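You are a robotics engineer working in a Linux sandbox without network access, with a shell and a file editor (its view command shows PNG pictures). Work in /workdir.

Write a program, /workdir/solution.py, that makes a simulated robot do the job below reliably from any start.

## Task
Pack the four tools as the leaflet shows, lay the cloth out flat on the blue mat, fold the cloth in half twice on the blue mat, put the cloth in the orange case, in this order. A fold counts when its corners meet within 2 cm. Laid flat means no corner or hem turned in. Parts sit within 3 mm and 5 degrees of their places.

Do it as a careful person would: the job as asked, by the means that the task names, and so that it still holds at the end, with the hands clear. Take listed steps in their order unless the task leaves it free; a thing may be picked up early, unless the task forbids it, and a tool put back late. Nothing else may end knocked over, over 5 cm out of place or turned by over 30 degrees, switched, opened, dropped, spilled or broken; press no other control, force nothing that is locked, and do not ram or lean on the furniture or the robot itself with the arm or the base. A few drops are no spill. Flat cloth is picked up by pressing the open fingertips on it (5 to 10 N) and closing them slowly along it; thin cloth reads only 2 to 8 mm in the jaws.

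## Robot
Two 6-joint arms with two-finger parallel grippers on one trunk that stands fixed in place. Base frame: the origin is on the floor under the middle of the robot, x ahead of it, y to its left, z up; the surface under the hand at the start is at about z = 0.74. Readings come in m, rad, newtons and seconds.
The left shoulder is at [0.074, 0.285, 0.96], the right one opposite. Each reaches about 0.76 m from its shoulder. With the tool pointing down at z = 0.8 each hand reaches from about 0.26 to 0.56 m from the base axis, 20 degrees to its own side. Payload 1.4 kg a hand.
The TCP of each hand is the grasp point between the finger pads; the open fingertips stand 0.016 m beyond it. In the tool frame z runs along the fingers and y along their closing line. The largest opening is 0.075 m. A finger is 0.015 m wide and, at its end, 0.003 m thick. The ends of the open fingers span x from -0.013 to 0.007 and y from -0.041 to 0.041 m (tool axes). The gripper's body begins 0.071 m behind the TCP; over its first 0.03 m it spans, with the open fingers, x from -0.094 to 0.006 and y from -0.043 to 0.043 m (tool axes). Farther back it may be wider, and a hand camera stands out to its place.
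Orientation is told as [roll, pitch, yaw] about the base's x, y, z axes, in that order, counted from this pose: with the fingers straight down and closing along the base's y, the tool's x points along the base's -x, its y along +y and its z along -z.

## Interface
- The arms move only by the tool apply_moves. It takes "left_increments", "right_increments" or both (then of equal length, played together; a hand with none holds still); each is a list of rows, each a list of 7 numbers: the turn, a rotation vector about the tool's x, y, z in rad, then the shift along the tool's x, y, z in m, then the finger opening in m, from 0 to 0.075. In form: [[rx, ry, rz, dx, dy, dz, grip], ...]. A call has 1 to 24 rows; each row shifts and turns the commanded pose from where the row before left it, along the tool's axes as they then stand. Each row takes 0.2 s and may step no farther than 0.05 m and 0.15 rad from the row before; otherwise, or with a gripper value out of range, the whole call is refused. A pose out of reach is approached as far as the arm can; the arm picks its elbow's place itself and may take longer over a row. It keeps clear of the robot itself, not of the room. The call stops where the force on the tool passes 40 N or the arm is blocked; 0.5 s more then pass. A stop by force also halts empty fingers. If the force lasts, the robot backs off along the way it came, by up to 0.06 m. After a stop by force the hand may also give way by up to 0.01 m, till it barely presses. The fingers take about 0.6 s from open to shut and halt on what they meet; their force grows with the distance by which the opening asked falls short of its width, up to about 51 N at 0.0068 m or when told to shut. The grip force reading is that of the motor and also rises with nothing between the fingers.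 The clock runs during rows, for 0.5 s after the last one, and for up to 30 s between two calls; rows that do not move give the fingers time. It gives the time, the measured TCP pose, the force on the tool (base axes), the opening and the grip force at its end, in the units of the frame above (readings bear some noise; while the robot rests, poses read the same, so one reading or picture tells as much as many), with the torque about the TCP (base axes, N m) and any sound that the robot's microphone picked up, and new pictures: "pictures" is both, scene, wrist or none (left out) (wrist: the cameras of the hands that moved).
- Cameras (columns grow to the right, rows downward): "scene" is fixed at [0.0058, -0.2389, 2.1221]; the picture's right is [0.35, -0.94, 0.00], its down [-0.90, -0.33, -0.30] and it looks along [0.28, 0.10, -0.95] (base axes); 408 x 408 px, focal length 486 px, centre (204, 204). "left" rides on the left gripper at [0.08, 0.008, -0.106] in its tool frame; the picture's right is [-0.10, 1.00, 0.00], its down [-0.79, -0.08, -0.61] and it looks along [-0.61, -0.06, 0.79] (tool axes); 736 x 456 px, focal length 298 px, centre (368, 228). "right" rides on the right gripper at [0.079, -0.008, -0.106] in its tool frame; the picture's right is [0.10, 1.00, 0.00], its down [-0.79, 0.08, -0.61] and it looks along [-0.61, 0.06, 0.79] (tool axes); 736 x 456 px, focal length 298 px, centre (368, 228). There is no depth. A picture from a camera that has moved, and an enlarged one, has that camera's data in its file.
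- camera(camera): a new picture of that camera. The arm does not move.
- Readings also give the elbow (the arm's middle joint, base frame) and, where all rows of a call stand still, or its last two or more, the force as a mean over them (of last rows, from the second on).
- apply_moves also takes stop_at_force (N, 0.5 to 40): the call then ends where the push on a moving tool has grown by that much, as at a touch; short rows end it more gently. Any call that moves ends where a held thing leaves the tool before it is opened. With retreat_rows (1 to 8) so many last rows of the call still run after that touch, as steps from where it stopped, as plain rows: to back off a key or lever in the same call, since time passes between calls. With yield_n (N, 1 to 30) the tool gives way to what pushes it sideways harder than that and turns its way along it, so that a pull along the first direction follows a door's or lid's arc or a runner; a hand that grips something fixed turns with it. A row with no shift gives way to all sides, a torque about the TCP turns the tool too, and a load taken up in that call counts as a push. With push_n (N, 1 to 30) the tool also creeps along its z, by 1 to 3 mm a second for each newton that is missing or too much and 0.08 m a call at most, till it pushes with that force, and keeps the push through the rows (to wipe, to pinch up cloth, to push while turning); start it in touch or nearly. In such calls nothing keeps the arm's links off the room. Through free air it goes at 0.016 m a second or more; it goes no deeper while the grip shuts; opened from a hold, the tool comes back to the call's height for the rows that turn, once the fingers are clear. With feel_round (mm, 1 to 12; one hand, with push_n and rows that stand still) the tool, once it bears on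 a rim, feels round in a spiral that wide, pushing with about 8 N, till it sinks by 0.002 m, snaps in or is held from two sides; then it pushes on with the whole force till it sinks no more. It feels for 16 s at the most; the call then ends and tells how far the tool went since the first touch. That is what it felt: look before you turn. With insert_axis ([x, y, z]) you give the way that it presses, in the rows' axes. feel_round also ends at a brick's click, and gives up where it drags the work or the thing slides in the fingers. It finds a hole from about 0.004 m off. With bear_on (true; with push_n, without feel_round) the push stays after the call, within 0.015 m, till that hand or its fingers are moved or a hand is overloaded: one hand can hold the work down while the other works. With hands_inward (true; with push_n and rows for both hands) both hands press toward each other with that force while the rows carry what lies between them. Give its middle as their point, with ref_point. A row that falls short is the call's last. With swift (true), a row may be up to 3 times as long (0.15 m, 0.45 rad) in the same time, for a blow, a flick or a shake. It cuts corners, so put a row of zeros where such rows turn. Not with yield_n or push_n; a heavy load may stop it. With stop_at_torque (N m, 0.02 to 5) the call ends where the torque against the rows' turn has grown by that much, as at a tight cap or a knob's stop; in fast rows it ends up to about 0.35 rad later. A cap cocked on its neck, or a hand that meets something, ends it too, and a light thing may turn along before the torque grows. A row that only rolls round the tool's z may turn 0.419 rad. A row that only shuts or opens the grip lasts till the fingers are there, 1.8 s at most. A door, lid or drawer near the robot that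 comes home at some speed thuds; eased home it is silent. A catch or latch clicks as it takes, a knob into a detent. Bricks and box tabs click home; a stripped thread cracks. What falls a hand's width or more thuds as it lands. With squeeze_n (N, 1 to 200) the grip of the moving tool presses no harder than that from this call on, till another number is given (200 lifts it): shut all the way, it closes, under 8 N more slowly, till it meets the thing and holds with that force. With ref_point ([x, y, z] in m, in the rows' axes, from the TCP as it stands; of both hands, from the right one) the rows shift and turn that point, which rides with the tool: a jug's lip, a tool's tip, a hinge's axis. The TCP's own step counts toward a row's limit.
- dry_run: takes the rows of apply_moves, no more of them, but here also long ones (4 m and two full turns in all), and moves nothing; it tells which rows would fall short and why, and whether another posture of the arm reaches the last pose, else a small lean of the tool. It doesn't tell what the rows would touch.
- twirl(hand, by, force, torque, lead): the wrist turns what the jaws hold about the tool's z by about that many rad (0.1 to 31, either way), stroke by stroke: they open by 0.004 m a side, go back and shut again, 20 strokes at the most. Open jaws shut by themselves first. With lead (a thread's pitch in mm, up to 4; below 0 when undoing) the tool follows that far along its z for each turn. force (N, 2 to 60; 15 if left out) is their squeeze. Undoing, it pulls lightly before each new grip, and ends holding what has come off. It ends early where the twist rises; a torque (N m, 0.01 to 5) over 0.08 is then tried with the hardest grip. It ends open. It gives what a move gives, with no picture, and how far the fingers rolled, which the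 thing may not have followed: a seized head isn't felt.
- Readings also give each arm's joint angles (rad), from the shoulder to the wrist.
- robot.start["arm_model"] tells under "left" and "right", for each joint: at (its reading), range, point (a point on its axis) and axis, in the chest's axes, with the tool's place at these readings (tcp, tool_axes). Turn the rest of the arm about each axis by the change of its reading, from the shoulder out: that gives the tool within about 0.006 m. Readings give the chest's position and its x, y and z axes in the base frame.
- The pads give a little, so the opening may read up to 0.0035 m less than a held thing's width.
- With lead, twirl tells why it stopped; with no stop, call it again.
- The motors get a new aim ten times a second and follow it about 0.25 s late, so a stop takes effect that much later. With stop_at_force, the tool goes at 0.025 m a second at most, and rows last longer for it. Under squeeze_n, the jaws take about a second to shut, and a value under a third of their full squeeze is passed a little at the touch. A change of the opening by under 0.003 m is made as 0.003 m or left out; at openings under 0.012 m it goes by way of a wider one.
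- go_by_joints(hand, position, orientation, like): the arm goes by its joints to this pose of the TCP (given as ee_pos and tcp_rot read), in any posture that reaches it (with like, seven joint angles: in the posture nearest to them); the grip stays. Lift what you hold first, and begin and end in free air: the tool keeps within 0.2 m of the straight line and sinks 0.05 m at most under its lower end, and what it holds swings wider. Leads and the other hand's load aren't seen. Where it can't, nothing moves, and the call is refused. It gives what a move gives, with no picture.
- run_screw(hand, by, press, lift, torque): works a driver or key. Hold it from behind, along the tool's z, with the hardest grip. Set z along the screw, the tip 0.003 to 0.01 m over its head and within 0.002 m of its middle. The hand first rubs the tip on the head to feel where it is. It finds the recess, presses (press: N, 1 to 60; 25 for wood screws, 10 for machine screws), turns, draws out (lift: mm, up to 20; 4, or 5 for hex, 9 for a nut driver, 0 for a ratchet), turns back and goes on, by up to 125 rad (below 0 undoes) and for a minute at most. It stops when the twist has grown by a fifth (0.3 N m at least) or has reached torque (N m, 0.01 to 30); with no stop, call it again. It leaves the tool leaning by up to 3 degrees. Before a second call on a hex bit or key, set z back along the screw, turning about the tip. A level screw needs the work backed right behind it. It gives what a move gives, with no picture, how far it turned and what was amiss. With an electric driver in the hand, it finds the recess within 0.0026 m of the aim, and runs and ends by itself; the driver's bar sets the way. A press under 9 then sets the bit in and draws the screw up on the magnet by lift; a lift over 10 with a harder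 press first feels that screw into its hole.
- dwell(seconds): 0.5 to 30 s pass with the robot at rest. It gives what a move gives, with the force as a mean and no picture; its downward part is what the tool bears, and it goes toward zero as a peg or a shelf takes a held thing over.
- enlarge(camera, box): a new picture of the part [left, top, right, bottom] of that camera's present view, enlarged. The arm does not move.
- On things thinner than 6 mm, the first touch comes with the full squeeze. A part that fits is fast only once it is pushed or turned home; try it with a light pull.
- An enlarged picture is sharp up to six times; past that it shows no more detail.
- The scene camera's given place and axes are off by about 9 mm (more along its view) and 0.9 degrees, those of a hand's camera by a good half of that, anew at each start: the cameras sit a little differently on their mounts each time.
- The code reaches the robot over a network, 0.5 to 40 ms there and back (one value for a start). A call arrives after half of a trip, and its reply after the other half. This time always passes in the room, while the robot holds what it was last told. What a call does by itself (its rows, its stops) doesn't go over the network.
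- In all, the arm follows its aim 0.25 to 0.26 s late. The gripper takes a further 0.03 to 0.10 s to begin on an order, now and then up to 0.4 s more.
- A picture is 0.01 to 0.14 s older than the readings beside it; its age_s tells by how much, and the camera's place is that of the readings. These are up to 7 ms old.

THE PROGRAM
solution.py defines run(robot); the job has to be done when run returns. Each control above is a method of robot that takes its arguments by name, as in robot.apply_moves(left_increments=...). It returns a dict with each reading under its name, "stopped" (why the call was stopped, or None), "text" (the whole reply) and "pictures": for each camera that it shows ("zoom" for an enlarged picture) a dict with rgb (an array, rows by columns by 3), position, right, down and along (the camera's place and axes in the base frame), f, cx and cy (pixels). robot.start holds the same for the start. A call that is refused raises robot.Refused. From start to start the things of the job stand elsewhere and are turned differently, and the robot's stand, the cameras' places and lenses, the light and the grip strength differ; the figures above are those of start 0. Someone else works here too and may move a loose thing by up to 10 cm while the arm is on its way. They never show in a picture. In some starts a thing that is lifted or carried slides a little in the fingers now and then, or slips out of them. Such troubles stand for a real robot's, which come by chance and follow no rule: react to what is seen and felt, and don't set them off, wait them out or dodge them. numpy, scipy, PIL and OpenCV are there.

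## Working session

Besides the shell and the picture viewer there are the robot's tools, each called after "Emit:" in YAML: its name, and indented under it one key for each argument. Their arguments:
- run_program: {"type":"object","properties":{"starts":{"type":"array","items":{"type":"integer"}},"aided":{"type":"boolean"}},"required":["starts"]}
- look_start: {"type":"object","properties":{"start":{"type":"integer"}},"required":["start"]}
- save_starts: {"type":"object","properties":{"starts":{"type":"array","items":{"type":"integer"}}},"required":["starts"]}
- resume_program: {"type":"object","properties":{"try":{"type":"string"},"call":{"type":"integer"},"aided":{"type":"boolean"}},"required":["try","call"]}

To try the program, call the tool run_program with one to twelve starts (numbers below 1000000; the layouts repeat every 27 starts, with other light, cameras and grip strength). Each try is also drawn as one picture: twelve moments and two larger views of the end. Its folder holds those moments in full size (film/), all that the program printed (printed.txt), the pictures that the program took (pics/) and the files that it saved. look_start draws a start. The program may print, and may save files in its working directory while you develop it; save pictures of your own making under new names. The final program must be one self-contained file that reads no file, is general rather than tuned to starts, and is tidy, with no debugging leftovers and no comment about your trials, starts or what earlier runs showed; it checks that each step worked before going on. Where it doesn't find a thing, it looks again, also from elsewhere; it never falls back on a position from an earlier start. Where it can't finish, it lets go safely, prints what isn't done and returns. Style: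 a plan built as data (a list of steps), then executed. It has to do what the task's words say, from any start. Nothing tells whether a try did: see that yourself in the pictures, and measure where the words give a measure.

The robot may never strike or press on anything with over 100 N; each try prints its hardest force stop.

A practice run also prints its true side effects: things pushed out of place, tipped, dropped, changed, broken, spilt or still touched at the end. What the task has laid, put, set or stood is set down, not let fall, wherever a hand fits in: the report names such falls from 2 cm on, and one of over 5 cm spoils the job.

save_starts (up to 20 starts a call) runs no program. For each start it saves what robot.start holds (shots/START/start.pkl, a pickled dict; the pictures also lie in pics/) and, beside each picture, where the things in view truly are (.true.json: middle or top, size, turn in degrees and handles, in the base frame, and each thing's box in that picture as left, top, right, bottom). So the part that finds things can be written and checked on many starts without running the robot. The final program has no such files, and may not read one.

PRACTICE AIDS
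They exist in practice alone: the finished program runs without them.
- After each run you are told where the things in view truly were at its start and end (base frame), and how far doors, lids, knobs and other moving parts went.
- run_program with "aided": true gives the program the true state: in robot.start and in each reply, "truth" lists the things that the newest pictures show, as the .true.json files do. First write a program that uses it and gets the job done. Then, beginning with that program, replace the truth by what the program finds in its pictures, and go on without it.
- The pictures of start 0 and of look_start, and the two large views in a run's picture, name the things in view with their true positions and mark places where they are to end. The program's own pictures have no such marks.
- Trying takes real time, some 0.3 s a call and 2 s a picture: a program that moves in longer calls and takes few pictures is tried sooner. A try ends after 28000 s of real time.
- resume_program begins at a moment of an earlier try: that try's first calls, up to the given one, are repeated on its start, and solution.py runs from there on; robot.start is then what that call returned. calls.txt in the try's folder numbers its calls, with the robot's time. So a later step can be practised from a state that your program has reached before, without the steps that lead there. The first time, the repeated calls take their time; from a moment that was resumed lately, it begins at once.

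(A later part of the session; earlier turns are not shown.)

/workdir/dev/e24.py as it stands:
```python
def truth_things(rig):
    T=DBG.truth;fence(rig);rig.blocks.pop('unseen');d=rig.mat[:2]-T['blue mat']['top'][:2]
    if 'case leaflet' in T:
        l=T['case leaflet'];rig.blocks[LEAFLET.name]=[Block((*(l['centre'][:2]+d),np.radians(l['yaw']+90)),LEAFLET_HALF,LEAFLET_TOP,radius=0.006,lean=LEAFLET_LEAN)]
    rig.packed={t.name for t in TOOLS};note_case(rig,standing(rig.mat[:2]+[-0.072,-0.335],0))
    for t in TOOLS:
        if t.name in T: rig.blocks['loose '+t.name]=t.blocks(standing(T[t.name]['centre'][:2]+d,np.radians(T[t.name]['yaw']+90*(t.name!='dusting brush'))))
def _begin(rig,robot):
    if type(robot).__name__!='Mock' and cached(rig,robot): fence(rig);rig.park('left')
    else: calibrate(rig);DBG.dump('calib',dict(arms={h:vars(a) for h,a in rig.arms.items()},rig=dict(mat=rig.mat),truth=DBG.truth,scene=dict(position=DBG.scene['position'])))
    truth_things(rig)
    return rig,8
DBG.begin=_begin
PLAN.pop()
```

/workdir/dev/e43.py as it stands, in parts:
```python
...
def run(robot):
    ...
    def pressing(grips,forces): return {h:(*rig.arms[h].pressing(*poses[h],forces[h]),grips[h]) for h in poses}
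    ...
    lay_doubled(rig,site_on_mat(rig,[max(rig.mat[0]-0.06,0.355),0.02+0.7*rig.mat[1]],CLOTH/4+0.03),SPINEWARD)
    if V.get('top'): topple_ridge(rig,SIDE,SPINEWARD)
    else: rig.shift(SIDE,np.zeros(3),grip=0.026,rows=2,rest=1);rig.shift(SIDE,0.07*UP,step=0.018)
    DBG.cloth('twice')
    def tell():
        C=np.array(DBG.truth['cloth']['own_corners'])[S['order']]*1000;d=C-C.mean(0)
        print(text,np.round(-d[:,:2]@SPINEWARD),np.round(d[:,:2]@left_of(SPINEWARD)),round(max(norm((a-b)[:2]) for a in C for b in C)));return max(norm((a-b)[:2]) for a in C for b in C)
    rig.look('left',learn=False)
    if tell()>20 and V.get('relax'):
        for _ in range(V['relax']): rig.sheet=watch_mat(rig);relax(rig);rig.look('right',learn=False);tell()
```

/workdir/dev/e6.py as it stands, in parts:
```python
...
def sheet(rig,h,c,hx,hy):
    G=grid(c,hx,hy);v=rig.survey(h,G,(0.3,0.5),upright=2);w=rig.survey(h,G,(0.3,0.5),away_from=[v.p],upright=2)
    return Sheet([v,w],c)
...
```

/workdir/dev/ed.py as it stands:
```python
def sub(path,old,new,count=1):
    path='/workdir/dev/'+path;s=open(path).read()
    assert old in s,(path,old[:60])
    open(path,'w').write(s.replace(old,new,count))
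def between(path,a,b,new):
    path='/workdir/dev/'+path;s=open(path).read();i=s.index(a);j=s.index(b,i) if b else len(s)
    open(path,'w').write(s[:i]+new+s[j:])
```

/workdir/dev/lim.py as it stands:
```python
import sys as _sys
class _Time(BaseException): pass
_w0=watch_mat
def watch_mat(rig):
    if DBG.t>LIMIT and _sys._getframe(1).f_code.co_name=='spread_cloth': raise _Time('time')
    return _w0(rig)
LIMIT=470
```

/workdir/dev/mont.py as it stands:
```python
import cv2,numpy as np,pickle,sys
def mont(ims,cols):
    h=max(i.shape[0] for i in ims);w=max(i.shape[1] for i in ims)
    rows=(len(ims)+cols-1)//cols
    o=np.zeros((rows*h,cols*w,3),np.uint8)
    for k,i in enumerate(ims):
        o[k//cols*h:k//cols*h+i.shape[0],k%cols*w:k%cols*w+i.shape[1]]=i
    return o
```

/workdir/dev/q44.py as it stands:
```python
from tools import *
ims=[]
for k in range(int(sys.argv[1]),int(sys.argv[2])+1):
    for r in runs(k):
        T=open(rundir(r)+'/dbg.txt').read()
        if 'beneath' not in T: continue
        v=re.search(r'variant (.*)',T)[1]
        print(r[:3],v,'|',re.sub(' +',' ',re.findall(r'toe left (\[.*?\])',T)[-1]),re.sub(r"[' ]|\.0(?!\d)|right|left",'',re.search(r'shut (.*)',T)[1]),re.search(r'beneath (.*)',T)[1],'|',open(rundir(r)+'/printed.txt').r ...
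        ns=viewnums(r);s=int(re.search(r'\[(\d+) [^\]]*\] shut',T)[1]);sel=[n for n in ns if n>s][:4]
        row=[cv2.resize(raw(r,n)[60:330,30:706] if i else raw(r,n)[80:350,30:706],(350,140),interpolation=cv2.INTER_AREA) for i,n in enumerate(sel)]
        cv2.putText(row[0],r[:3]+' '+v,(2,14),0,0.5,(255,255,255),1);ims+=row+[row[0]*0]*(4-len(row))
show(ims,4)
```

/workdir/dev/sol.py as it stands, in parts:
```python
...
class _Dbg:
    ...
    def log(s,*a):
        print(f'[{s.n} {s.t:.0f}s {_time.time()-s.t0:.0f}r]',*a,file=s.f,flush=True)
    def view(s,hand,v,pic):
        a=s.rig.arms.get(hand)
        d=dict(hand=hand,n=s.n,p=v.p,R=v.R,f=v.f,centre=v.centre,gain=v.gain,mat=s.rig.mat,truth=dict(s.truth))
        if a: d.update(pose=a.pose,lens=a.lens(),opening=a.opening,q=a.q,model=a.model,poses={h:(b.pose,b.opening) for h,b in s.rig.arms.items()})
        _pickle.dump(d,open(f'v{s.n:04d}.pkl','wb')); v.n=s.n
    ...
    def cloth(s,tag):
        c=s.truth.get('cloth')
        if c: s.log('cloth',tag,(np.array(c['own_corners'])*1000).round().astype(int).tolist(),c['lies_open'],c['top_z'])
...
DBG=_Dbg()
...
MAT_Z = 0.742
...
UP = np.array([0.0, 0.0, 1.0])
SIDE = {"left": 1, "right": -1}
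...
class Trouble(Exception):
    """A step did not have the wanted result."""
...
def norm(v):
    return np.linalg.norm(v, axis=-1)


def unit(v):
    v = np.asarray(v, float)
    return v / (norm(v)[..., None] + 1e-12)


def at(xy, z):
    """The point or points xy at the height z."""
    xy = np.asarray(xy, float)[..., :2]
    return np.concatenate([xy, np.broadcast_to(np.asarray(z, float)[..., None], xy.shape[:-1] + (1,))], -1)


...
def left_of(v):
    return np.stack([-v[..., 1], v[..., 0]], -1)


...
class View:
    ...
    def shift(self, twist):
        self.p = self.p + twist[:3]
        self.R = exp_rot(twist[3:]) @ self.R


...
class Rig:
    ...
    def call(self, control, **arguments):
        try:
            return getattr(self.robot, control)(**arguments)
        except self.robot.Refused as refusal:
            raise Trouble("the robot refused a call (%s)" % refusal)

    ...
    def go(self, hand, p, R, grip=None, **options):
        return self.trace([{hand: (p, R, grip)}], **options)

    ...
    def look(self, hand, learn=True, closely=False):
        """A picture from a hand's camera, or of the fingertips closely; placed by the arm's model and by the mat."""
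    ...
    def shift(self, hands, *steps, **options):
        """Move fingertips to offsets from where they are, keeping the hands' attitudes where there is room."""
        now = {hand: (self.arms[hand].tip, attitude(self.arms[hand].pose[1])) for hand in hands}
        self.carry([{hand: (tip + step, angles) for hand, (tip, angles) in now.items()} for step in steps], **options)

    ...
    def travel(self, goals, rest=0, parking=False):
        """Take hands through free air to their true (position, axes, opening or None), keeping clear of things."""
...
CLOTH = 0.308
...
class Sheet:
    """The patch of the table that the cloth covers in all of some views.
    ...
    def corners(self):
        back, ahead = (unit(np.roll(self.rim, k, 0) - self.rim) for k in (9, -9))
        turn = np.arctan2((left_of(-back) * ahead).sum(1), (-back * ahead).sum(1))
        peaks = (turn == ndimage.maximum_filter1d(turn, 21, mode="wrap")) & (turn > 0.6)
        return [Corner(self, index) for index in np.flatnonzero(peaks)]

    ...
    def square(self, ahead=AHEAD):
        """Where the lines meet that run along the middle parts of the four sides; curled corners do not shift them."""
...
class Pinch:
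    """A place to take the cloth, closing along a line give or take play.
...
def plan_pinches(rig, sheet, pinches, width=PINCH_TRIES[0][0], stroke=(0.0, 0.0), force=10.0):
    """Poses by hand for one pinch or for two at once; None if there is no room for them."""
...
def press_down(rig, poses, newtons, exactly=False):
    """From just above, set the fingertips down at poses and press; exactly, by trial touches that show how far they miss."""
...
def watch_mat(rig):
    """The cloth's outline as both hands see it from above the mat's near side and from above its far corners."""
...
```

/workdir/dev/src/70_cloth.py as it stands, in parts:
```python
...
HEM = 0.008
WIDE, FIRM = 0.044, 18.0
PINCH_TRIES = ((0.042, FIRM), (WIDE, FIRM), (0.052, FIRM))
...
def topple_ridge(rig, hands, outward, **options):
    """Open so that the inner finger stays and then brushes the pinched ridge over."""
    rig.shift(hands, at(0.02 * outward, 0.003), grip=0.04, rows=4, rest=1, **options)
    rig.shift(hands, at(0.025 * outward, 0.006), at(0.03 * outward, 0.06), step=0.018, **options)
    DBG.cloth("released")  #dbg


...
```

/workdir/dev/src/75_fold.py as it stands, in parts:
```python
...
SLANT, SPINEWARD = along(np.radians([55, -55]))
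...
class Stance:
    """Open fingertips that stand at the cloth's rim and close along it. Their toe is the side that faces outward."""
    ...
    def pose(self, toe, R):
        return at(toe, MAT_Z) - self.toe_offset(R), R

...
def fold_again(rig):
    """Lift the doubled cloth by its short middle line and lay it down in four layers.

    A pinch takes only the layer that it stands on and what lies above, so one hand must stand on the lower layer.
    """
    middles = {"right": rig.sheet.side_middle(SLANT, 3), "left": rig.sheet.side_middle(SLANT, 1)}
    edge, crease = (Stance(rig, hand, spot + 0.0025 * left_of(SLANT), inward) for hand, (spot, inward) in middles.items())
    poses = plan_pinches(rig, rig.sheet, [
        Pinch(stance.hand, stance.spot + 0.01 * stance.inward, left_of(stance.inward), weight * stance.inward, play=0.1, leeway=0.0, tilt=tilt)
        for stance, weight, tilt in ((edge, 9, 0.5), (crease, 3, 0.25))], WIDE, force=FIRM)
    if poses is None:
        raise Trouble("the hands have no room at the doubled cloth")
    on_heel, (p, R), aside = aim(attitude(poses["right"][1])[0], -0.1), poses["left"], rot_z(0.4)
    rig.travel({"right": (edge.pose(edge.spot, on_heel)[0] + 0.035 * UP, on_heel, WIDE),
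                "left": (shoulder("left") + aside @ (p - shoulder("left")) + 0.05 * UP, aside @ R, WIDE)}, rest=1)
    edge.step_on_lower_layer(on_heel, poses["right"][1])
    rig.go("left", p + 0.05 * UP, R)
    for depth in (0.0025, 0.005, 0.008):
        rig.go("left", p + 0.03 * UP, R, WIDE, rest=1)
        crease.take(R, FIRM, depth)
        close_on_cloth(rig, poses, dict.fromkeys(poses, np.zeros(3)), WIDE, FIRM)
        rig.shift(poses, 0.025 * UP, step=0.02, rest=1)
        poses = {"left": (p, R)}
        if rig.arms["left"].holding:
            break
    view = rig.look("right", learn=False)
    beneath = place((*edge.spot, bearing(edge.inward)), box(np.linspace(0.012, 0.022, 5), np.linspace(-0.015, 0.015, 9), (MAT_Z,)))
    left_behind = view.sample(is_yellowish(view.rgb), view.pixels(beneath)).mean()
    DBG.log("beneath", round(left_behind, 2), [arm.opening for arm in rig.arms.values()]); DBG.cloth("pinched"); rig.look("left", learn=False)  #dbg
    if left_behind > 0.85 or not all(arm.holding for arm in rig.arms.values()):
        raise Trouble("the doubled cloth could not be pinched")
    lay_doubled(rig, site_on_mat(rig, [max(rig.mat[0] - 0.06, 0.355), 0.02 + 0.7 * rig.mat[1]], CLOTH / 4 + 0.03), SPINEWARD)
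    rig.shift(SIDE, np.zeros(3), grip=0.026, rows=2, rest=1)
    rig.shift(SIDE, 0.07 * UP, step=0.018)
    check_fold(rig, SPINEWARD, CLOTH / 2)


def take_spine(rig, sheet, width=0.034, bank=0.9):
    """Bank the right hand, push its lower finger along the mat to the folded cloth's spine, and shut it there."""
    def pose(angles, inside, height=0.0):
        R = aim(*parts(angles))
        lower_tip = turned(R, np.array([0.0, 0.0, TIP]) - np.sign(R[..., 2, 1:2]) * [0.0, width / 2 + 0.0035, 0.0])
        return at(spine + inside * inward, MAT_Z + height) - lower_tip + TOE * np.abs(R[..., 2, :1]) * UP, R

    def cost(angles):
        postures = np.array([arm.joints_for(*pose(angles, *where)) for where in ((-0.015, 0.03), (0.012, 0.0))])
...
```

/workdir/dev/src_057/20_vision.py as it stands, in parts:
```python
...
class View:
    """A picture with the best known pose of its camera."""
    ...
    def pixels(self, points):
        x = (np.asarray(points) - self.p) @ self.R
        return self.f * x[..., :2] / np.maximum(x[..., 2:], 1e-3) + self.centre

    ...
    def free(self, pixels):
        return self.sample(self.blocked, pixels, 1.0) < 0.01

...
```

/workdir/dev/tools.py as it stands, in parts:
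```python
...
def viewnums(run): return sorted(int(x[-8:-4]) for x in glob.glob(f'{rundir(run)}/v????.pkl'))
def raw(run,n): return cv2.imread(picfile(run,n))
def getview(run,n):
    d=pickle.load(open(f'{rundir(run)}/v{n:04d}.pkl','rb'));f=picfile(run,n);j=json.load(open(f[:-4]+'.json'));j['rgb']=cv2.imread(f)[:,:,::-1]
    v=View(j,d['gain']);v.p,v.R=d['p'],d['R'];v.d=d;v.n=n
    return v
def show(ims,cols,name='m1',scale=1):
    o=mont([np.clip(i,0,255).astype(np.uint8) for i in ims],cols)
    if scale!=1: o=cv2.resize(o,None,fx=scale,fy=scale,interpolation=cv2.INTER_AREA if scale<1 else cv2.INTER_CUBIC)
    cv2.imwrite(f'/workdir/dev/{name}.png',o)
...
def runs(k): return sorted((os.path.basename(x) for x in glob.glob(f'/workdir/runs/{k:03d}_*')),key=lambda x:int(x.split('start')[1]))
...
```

```bash
cd /workdir/dev; ls ../runs/065_start110/film; python - <<'E'
from tools import *
ims=[]
for k in (61,62,65,66):
    r=runs(k)[0];n=viewnums(r)[-1];v=getview(r,n);im=raw(r,n)
    ims.append(cv2.resize(im[60:330,0:400],None,fx=1.7,fy=1.7,interpolation=cv2.INTER_CUBIC));cv2.putText(ims[-1],r[:3],(2,14),0,0.5,(255,255,255),1)
show(ims,2)
E
```

```text
00_379s.png
01_379s.png
02_379s.png
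03_401s.png
04_401s.png
05_401s.png
06_401s.png
07_401s.png
08_401s.png
09_405s.png
10_405s.png
11_405s.png
```

View /workdir/dev/m1.png

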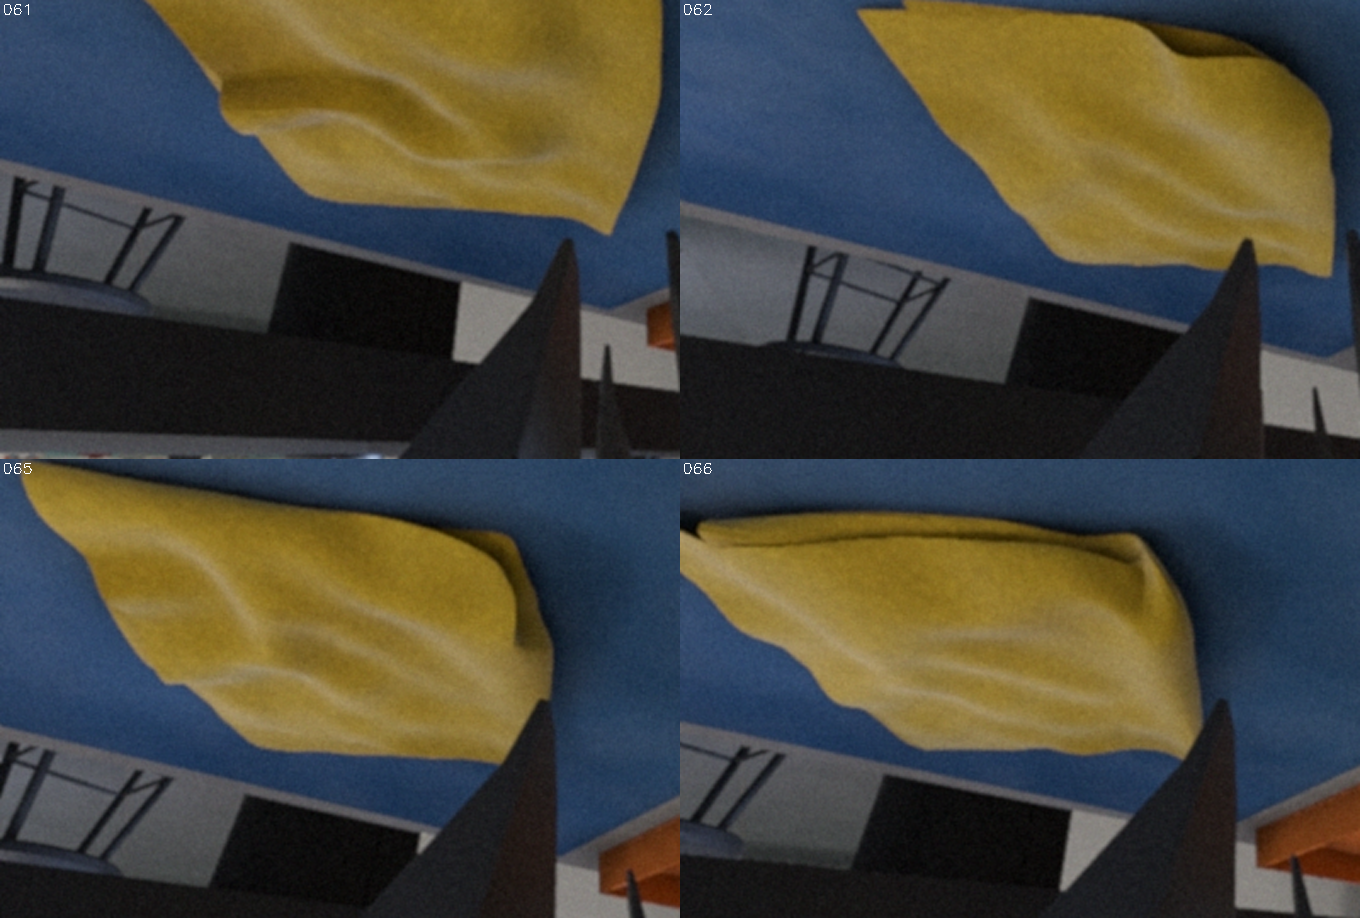

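```bash
cd /workdir/dev; cat > queue.txt <<'E'
d=3,e=2.5,tilt=.22,w=.058,top=1,relax=2
d=3,e=2.5,tilt=.22,w=.072,top=1,relax=2
E
```

```text
(no output)
```

Emit:
resume_program:
  try: "058_start110"
  call: 207
  aided: true

```text
start 110: the program ran to its end; ended at 472 s after 56 calls; force stops 0; side effects: none; picture: runs/067_start110/film.png
truly, at the start (base frame, m): screen spray middle [0.632, -0.193, 0.793], turned 69.0 degrees; module puller middle [0.444, -0.443, 0.772], turned 116.0 degrees; dusting brush middle [0.7, -0.346, 0.785], turned -54.0 degrees; pocket torch middle [0.633, -0.304, 0.782], turned 54.0 degrees; cloth middle [0.461, 0.434, 0.763], its own corners [[0.353, 0.464, 0.741], [0.417, 0.401, 0.74], [0.546, 0.362, 0.741], [0.45, 0.505, 0.741]], 22% lying open; blue mat top [0.41, 0.06, 0.742], turned -90.0 degrees; orange case top [0.338, -0.275, 0.744], turned -90.0 degrees; service case middle [0.375, -0.275, 0.758], turned -90.0 degrees; brush holder middle [0.57, -0.245, 0.749], turned -90.0 degrees
truly, at the end (base frame, m): screen spray middle [0.632, -0.193, 0.793], turned 69.0 degrees; module puller middle [0.444, -0.443, 0.772], turned 116.0 degrees; dusting brush middle [0.7, -0.346, 0.785], turned -54.0 degrees; pocket torch middle [0.633, -0.304, 0.782], turned 54.0 degrees; cloth middle [0.349, 0.071, 0.754], its own corners [[0.275, 0.108, 0.744], [0.286, 0.116, 0.743], [0.306, 0.116, 0.743], [0.264, 0.062, 0.743]], 21% lying open; blue mat top [0.41, 0.06, 0.742], turned -90.0 degrees; service case middle [0.375, -0.275, 0.758], turned -90.0 degrees; brush holder middle [0.57, -0.245, 0.749], turned -90.0 degrees; scrap tray middle [0.43, 0.645, 0.755], turned -90.0 degrees; case leaflet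 middle [0.773, -0.053, 0.873], turned -89.0 degrees
d=3,e=2.5,tilt=.22,w=.058,top=1,relax=2 [ 0. -7.  2.  5.] [  1.  20.  -7. -14.] 36
d=3,e=2.5,tilt=.22,w=.058,top=1,relax=2 [ 0. -7.  3.  4.] [ -5.  18. -19.   6.] 39
d=3,e=2.5,tilt=.22,w=.058,top=1,relax=2 [ 11.  -1. -21.  11.] [ 12.  28. -37.  -2.] 68
```

Emit:
resume_program:
  try: "058_start110"
  call: 207
  aided: true

```text
start 110: the program ran to its end; ended at 408 s after 20 calls; force stops 0; side effects: none; picture: runs/068_start110/film.png
truly, at the start (base frame, m): screen spray middle [0.632, -0.193, 0.793], turned 69.0 degrees; module puller middle [0.444, -0.443, 0.772], turned 116.0 degrees; dusting brush middle [0.7, -0.346, 0.785], turned -54.0 degrees; pocket torch middle [0.633, -0.304, 0.782], turned 54.0 degrees; cloth middle [0.461, 0.434, 0.763], its own corners [[0.353, 0.464, 0.741], [0.417, 0.401, 0.74], [0.546, 0.362, 0.741], [0.45, 0.505, 0.741]], 22% lying open; blue mat top [0.41, 0.06, 0.742], turned -90.0 degrees; orange case top [0.338, -0.275, 0.744], turned -90.0 degrees; service case middle [0.375, -0.275, 0.758], turned -90.0 degrees; brush holder middle [0.57, -0.245, 0.749], turned -90.0 degrees
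truly, at the end (base frame, m): screen spray middle [0.632, -0.193, 0.793], turned 69.0 degrees; module puller middle [0.444, -0.443, 0.772], turned 116.0 degrees; dusting brush middle [0.7, -0.346, 0.785], turned -54.0 degrees; pocket torch middle [0.633, -0.304, 0.782], turned 54.0 degrees; cloth middle [0.37, 0.064, 0.748], its own corners [[0.27, 0.096, 0.744], [0.27, 0.097, 0.743], [0.275, 0.095, 0.743], [0.276, 0.103, 0.745]], 26% lying open; blue mat top [0.41, 0.06, 0.742], turned -90.0 degrees; service case middle [0.375, -0.275, 0.758], turned -90.0 degrees; case leaflet middle [0.773, -0.053, 0.873], turned -89.0 degrees; brush holder middle [0.57, -0.245, 0.749], turned -90.0 degrees
d=3,e=2.5,tilt=.22,w=.072,top=1,relax=2 [ 1. -4.  2.  0.] [-3.  0.  6. -3.] 9
```

```bash
cd /workdir/dev; grep -h "cloth\|!!\|tight\|shut" ../runs/06[78]*/dbg.txt | cut -c1-120
```

```text
[201 388s 46r] shut {'right': (0.0034, [0.0, 1.0, 0.0]), 'left': (0.005, [-3.0, 3.0, -2.0])}
[204 390s 60r] cloth pinched [[267, 59, 743], [500, -92, 743], [500, -83, 744], [270, 60, 744]] 0.43 0.782
[206 391s 68r] cloth tent [[280, 36, 743], [475, -75, 743], [473, -65, 744], [284, 35, 744]] 0.36 0.836
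[207 397s 87r] cloth hung [[220, 138, 785], [221, 155, 784], [246, 150, 790], [205, 160, 794]] 0.1 0.947
[208 401s 107r] cloth laid [[249, 82, 743], [264, 87, 743], [284, 92, 742], [256, 84, 744]] 0.25 0.776
[210 405s 118r] cloth released [[249, 82, 743], [264, 87, 743], [284, 92, 742], [257, 84, 744]] 0.27 0.77
[210 405s 118r] cloth twice [[249, 82, 743], [264, 87, 743], [284, 92, 742], [257, 84, 744]] 0.27 0.77
[224 425s 153r] cloth r-taken [[248, 82, 743], [263, 87, 743], [284, 92, 742], [255, 84, 744]] 0.23 0.801
[225 429s 168r] cloth r-hung [[277, 135, 773], [270, 147, 771], [288, 152, 778], [258, 142, 779]] 0.08 0.945
[226 433s 180r] cloth r-shaken [[270, 139, 775], [266, 152, 774], [285, 154, 781], [255, 148, 781]] 0.08 0.948
[229 439s 204r] cloth r-laid [[275, 97, 743], [269, 88, 746], [292, 95, 743], [255, 82, 743]] 0.23 0.779
[243 458s 242r] cloth r-taken [[274, 101, 742], [268, 93, 746], [291, 96, 743], [254, 85, 743]] 0.2 0.788
[244 462s 258r] cloth r-hung [[275, 147, 751], [265, 152, 751], [279, 154, 763], [264, 141, 772]] 0.1 0.92
[245 466s 267r] cloth r-shaken [[270, 151, 757], [267, 153, 756], [278, 152, 770], [263, 146, 778]] 0.11 0.927
[248 472s 289r] cloth r-laid [[275, 108, 744], [286, 116, 743], [306, 116, 743], [264, 62, 743]] 0.21 0.778
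[203 391s 52r] shut {'right': (0.0038, [1.0, 1.0, 0.0]), 'left': (0.0078, [-3.0, 2.0, -3.0])}
[206 393s 68r] cloth pinched [[277, 67, 743], [498, -96, 743], [500, -96, 743], [281, 71, 744]] 0.44 0.789
[208 394s 76r] cloth tent [[300, 51, 743], [471, -83, 743], [471, -81, 744], [303, 55, 744]] 0.35 0.841
[209 400s 100r] cloth hung [[232, 157, 783], [235, 158, 776], [250, 147, 779], [233, 169, 785]] 0.09 0.952
[210 404s 126r] cloth laid [[270, 96, 744], [270, 96, 743], [275, 95, 743], [276, 103, 745]] 0.24 0.782
[212 408s 140r] cloth released [[270, 96, 744], [270, 97, 743], [275, 95, 743], [276, 103, 745]] 0.26 0.765
[212 408s 140r] cloth twice [[270, 96, 744], [270, 97, 743], [275, 95, 743], [276, 103, 745]] 0.26 0.765
```

```bash
cd /workdir/dev; python - <<'E'
from ed import *
sub('src/75_fold.py','''def take_spine(rig''','''def smooth_top_layer(rig, sheet, pin=9.0, force=3.5):
    """Pin the folded cloth by its crease, and stroke the top layer taut toward the corners."""
    corner, far = sheet.square(SPINEWARD)[[0, 3]] + 0.022 * SPINEWARD
    way = unit(corner - far)
    poses = plan_pinches(rig, sheet, [Pinch("right", corner - 0.04 * way, way, play=3.0, leeway=0.0),
                                      Pinch("left", far + 0.022 * way, way, play=3.0, leeway=0.0)], 0.0, force=pin)
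    if poses is None:
        raise Trouble("the hands have no room at the folded cloth")
    rig.travel({hand: (p + 0.04 * UP, R, 0.0) for hand, (p, R) in poses.items()})
    press_down(rig, poses, force)
    (p, R), arm = poses["right"], rig.arms["right"]
    rig.go("left", *rig.arms["left"].pressing(at(rig.arms["left"].pose[0], poses["left"][0][2]), poses["left"][1], pin, -way))
    before = {h: a.pose[0] for h, a in rig.arms.items()}  #dbg
    rig.go("right", *arm.pressing(p + at(0.03 * way, 0.0), R, force, 0.9 * force * way), step=0.01, rest=1)
    DBG.log("smoothed", {h: np.round([(before[h] - poses[h][0])[:2] @ way * 1000, (a.pose[0] - before[h])[:2] @ way * 1000]).tolist() for h, a in rig.arms.items()})  #dbg
    rig.shift(["right"], 0.03 * UP, step=0.025)
    rig.shift(SIDE, 0.04 * UP, step=0.025)
    DBG.cloth("smoothed")  #dbg


def take_spine(rig''')
between('e43.py',"    if tell()>20",None,"""    tell();rig.sheet=watch_mat(rig);smooth_top_layer(rig,rig.sheet);rig.look('right',learn=False);tell()
""")
E
python build.py x0.py e43.py; cat > queue.txt <<'E'
d=3,e=1,tilt=.22,w=.072,top=1
d=5,e=4,tilt=.22,w=.075,top=1
E
```

```text
(no output)
```

Emit:
resume_program:
  try: "058_start110"
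  call: 207
  aided: true

```text
start 110: the program ran to its end; ended at 428 s after 33 calls; force stops 0; side effects: none; picture: runs/069_start110/film.png
truly, at the start (base frame, m): screen spray middle [0.632, -0.193, 0.793], turned 69.0 degrees; module puller middle [0.444, -0.443, 0.772], turned 116.0 degrees; dusting brush middle [0.7, -0.346, 0.785], turned -54.0 degrees; pocket torch middle [0.633, -0.304, 0.782], turned 54.0 degrees; cloth middle [0.461, 0.434, 0.763], its own corners [[0.353, 0.464, 0.741], [0.417, 0.401, 0.74], [0.546, 0.362, 0.741], [0.45, 0.505, 0.741]], 22% lying open; blue mat top [0.41, 0.06, 0.742], turned -90.0 degrees; orange case top [0.338, -0.275, 0.744], turned -90.0 degrees; service case middle [0.375, -0.275, 0.758], turned -90.0 degrees; brush holder middle [0.57, -0.245, 0.749], turned -90.0 degrees
truly, at the end (base frame, m): screen spray middle [0.632, -0.193, 0.793], turned 69.0 degrees; module puller middle [0.444, -0.443, 0.772], turned 116.0 degrees; dusting brush middle [0.7, -0.346, 0.785], turned -54.0 degrees; pocket torch middle [0.633, -0.304, 0.782], turned 54.0 degrees; cloth middle [0.368, 0.064, 0.745], its own corners [[0.266, 0.094, 0.743], [0.27, 0.1, 0.743], [0.272, 0.09, 0.743], [0.273, 0.1, 0.746]], 26% lying open; blue mat top [0.41, 0.06, 0.742], turned -90.0 degrees; orange case top [0.338, -0.275, 0.744], turned -90.0 degrees; service case middle [0.375, -0.275, 0.758], turned -90.0 degrees; case leaflet middle [0.773, -0.053, 0.873], turned -89.0 degrees; brush holder middle [0.57, -0.245, 0.749], turned -90.0 degrees
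d=3,e=1,tilt=.22,w=.072,top=1 [ 4. -6.  1.  1.] [ 0. -4.  8. -4.] 14
d=3,e=1,tilt=.22,w=.072,top=1 [ 3. -6.  2.  1.] [ 2. -2.  5. -5.] 10
```

Emit:
resume_program:
  try: "058_start110"
  call: 207
  aided: true

```text
start 110: the program ran to its end; ended at 426 s after 31 calls; force stops 0; side effects: none; picture: runs/070_start110/film.png
truly, at the start (base frame, m): screen spray middle [0.632, -0.193, 0.793], turned 69.0 degrees; module puller middle [0.444, -0.443, 0.772], turned 116.0 degrees; dusting brush middle [0.7, -0.346, 0.785], turned -54.0 degrees; pocket torch middle [0.633, -0.304, 0.782], turned 54.0 degrees; cloth middle [0.461, 0.434, 0.763], its own corners [[0.353, 0.464, 0.741], [0.417, 0.401, 0.74], [0.546, 0.362, 0.741], [0.45, 0.505, 0.741]], 22% lying open; blue mat top [0.41, 0.06, 0.742], turned -90.0 degrees; orange case top [0.338, -0.275, 0.744], turned -90.0 degrees; service case middle [0.375, -0.275, 0.758], turned -90.0 degrees; brush holder middle [0.57, -0.245, 0.749], turned -90.0 degrees
truly, at the end (base frame, m): screen spray middle [0.632, -0.193, 0.793], turned 69.0 degrees; module puller middle [0.444, -0.443, 0.772], turned 116.0 degrees; dusting brush middle [0.7, -0.346, 0.785], turned -54.0 degrees; pocket torch middle [0.633, -0.304, 0.782], turned 54.0 degrees; cloth middle [0.37, 0.065, 0.747], its own corners [[0.271, 0.097, 0.743], [0.271, 0.101, 0.743], [0.278, 0.088, 0.743], [0.274, 0.096, 0.745]], 26% lying open; blue mat top [0.41, 0.06, 0.742], turned -90.0 degrees; orange case top [0.338, -0.275, 0.744], turned -90.0 degrees; service case middle [0.375, -0.275, 0.758], turned -90.0 degrees; case leaflet middle [0.773, -0.053, 0.873], turned -89.0 degrees; brush holder middle [0.57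, -0.245, 0.749], turned -90.0 degrees
d=5,e=4,tilt=.22,w=.075,top=1 [ 5. -8.  1.  2.] [-5. -4. 14. -5.] 21
d=5,e=4,tilt=.22,w=.075,top=1 [ 6. -9.  0.  3.] [ 1. -1.  1. -1.] 15
```

```bash
cd /workdir/dev; python q44.py 69 70; grep -h "cloth [psl]\|!!\|tight\|plan\|smoothed" ../runs/069*/dbg.txt ../runs/070*/dbg.txt | cut -c1-120
```

```text
069 d=3,e=1,tilt=.22,w=.072,top=1 | [ 1.8 0.1 -6.7 4.4 -2.8] {:(0.0036,[1,1,-0]),:(0.0021,[-2,3,-2])} [0.0021, 0.0034] | [ 4. -6.  1.  1.] [ 0. -4.  8. -4.] 14 > [ 3. -6.  2.  1.] [ 2. -2.  5. -5.] 10
070 d=5,e=4,tilt=.22,w=.075,top=1 | [ 5.8 -2.1 -6.6 0. -2.2] {:(0.0025,[1,2,-0]),:(0.0122,[-8,5,-2])} [0.0023, 0.0023] | [ 5. -8.  1.  2.] [-5. -4. 14. -5.] 21 > [ 6. -9.  0.  3.] [ 1. -1.  1. -1.] 15
[206 393s 65r] cloth pinched [[277, 67, 743], [499, -97, 743], [501, -97, 743], [280, 71, 744]] 0.44 0.785
[210 404s 116r] cloth laid [[268, 95, 743], [270, 100, 743], [272, 90, 743], [279, 103, 746]] 0.24 0.782
[219 417s 146r] plan [[-61.0, -32.0], [-46.0, 25.0]] 0.0 0.5
[223 426s 170r] smoothed {'left': [1.0, 0.0], 'right': [-1.0, 25.0]}
[225 428s 183r] cloth smoothed [[266, 94, 743], [270, 100, 743], [272, 90, 743], [273, 100, 746]] 0.26 0.769
[204 390s 74r] cloth pinched [[272, 60, 743], [505, -84, 743], [504, -79, 744], [278, 68, 744]] 0.42 0.782
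[208 402s 138r] cloth laid [[271, 96, 743], [270, 99, 743], [279, 88, 743], [289, 107, 744]] 0.23 0.773
[217 414s 173r] plan [[-70.0, -29.0], [-59.0, 25.0]] 0.0 0.44
[221 423s 203r] smoothed {'left': [-1.0, -0.0], 'right': [1.0, 25.0]}
[223 426s 218r] cloth smoothed [[271, 97, 743], [271, 101, 743], [278, 88, 743], [274, 96, 745]] 0.26 0.766
```

```bash
cd /workdir/dev; cp -r src src_070; python - <<'E'
from ed import *
f='src/75_fold.py'
sub(f,'''    edge, crease = (Stance(rig, hand, spot + 0.0025 * left_of(SLANT), inward) for hand, (spot, inward) in middles.items())
''','''    edge, crease = (Stance(rig, hand, spot + 0.002 * left_of(SLANT), inward) for hand, (spot, inward) in middles.items())
''')
sub(f,"((edge, 9, 0.5), (crease, 3, 0.25))], WIDE, force=FIRM)","((edge, 9, 0.5), (crease, 3, 0.22))], WIDEST, force=FIRM)")
sub(f,"0.05 * UP, aside @ R, WIDE)}, rest=1)","0.05 * UP, aside @ R, WIDEST)}, rest=1)")
sub(f,'''    for depth in (0.0025, 0.005, 0.008):
        rig.go("left", p + 0.03 * UP, R, WIDE, rest=1)''','''    for depth in (0.003, 0.005, 0.007):
        rig.go("left", p + 0.03 * UP, R, WIDEST, rest=1)''')
sub(f,'''    rig.shift(SIDE, np.zeros(3), grip=0.026, rows=2, rest=1)
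    rig.shift(SIDE, 0.07 * UP, step=0.018)
    check_fold(rig, SPINEWARD, CLOTH / 2)
''','''    topple_ridge(rig, SIDE, SPINEWARD)
    check_fold(rig, SPINEWARD, CLOTH / 2)
    smooth_top_layer(rig, rig.sheet)
    check_fold(rig, SPINEWARD, CLOTH / 2)
''')
sub('src/70_cloth.py',"WIDE, FIRM = 0.044, 18.0","WIDE, WIDEST, FIRM = 0.044, 0.072, 18.0")
E
cat > e44.py <<'E'
_cf=check_fold
def check_fold(rig,ahead,breadth):
    look=rig.look;seen=[]
    def zooming(hand,**k):
        v=look(hand,**k);seen.append(v)
        if len(seen)%2==0 and len(seen)<=4:
            try: sq=Sheet(seen).square(ahead)
            except Exception: return v
            for w,h in zip(seen[-2:],SIDE):
                for i in ((0,3) if breadth>0.2 else (0,)):
                    c=at(sq[i]+0.022*unit(sq.mean(0)-sq[i]),MAT_Z);u=w.pixels(c)
                    if not w.free(u[None])[0] or (u<50).any() or (u>w.size-50).any(): continue
                    r=0.05*w.f/norm(w.p-c);b=[int(x) for x in np.clip([u[0]-r,u[1]-r,u[0]+r,u[1]+r],0,np.r_[w.size,w.size])]
                    pic=rig.call('enlarge',camera=h,box=b)['pictures']['zoom'];z=View(pic,w.gain);z.p,z.R=w.p,w.R;DBG.view(h,z,pic);DBG.log('zoom',h,i,len(seen),np.round(sq[i],4).tolist())
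        return v
    rig.look=zooming
    try: _cf(rig,ahead,breadth)
    finally: del rig.look
_cp=DBG.checkpoint
def _checkpoint(**k):
    l=vars(DBG.rig).pop('look',None);_cp(**k)
    if l: DBG.rig.look=l
DBG.checkpoint=_checkpoint
E
python build.py x0.py e24.py e44.py lim.py; timeout 500 python mock.py 0 2>&1 | tail -5; grep -c . /tmp/mock/dbg.txt; grep "TROUBLE\|zoom\|smoothed\|Error" /tmp/mock/dbg.txt | head; sed -n 1,12p src/20_vision.py
```

```text
Could not put the cloth in the case: the cloth is not in view.
EXC _Time('time') [89, 2639, 2342, 2739]
0 sim 473 cpu 67
369
[109 166s 21r] zoom left 0 2 [0.5126, -0.1141]
[110 166s 21r] zoom left 3 2 [0.2598, 0.0606]
[111 166s 21r] zoom right 0 2 [0.5126, -0.1141]
[112 166s 21r] zoom right 3 2 [0.2598, 0.0606]
[116 169s 22r] zoom left 0 4 [0.511, -0.1131]
[117 169s 22r] zoom left 3 4 [0.2601, 0.0609]
[118 169s 22r] zoom right 0 4 [0.511, -0.1131]
[119 169s 22r] zoom right 3 4 [0.2601, 0.0609]
[149 207s 29r] zoom left 0 2 [0.2583, 0.034]
[150 207s 29r] zoom right 0 2 [0.2583, 0.034]
# ---------------------------------------------------------------- pictures

class View:
    """A picture with the best known pose of its camera."""

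    def __init__(self, picture, gain=None):
        rgb = picture["rgb"].astype(np.float32)
        self.gain = white_balance(rgb) if gain is None else gain
        self.rgb = cv2.GaussianBlur(rgb * self.gain, (0, 0), 0.7)
        self.size = np.array(rgb.shape[1::-1])
        self.f = float(picture["f"])
        self.centre = np.array([picture["cx"], picture["cy"]], float) - 0.5
```

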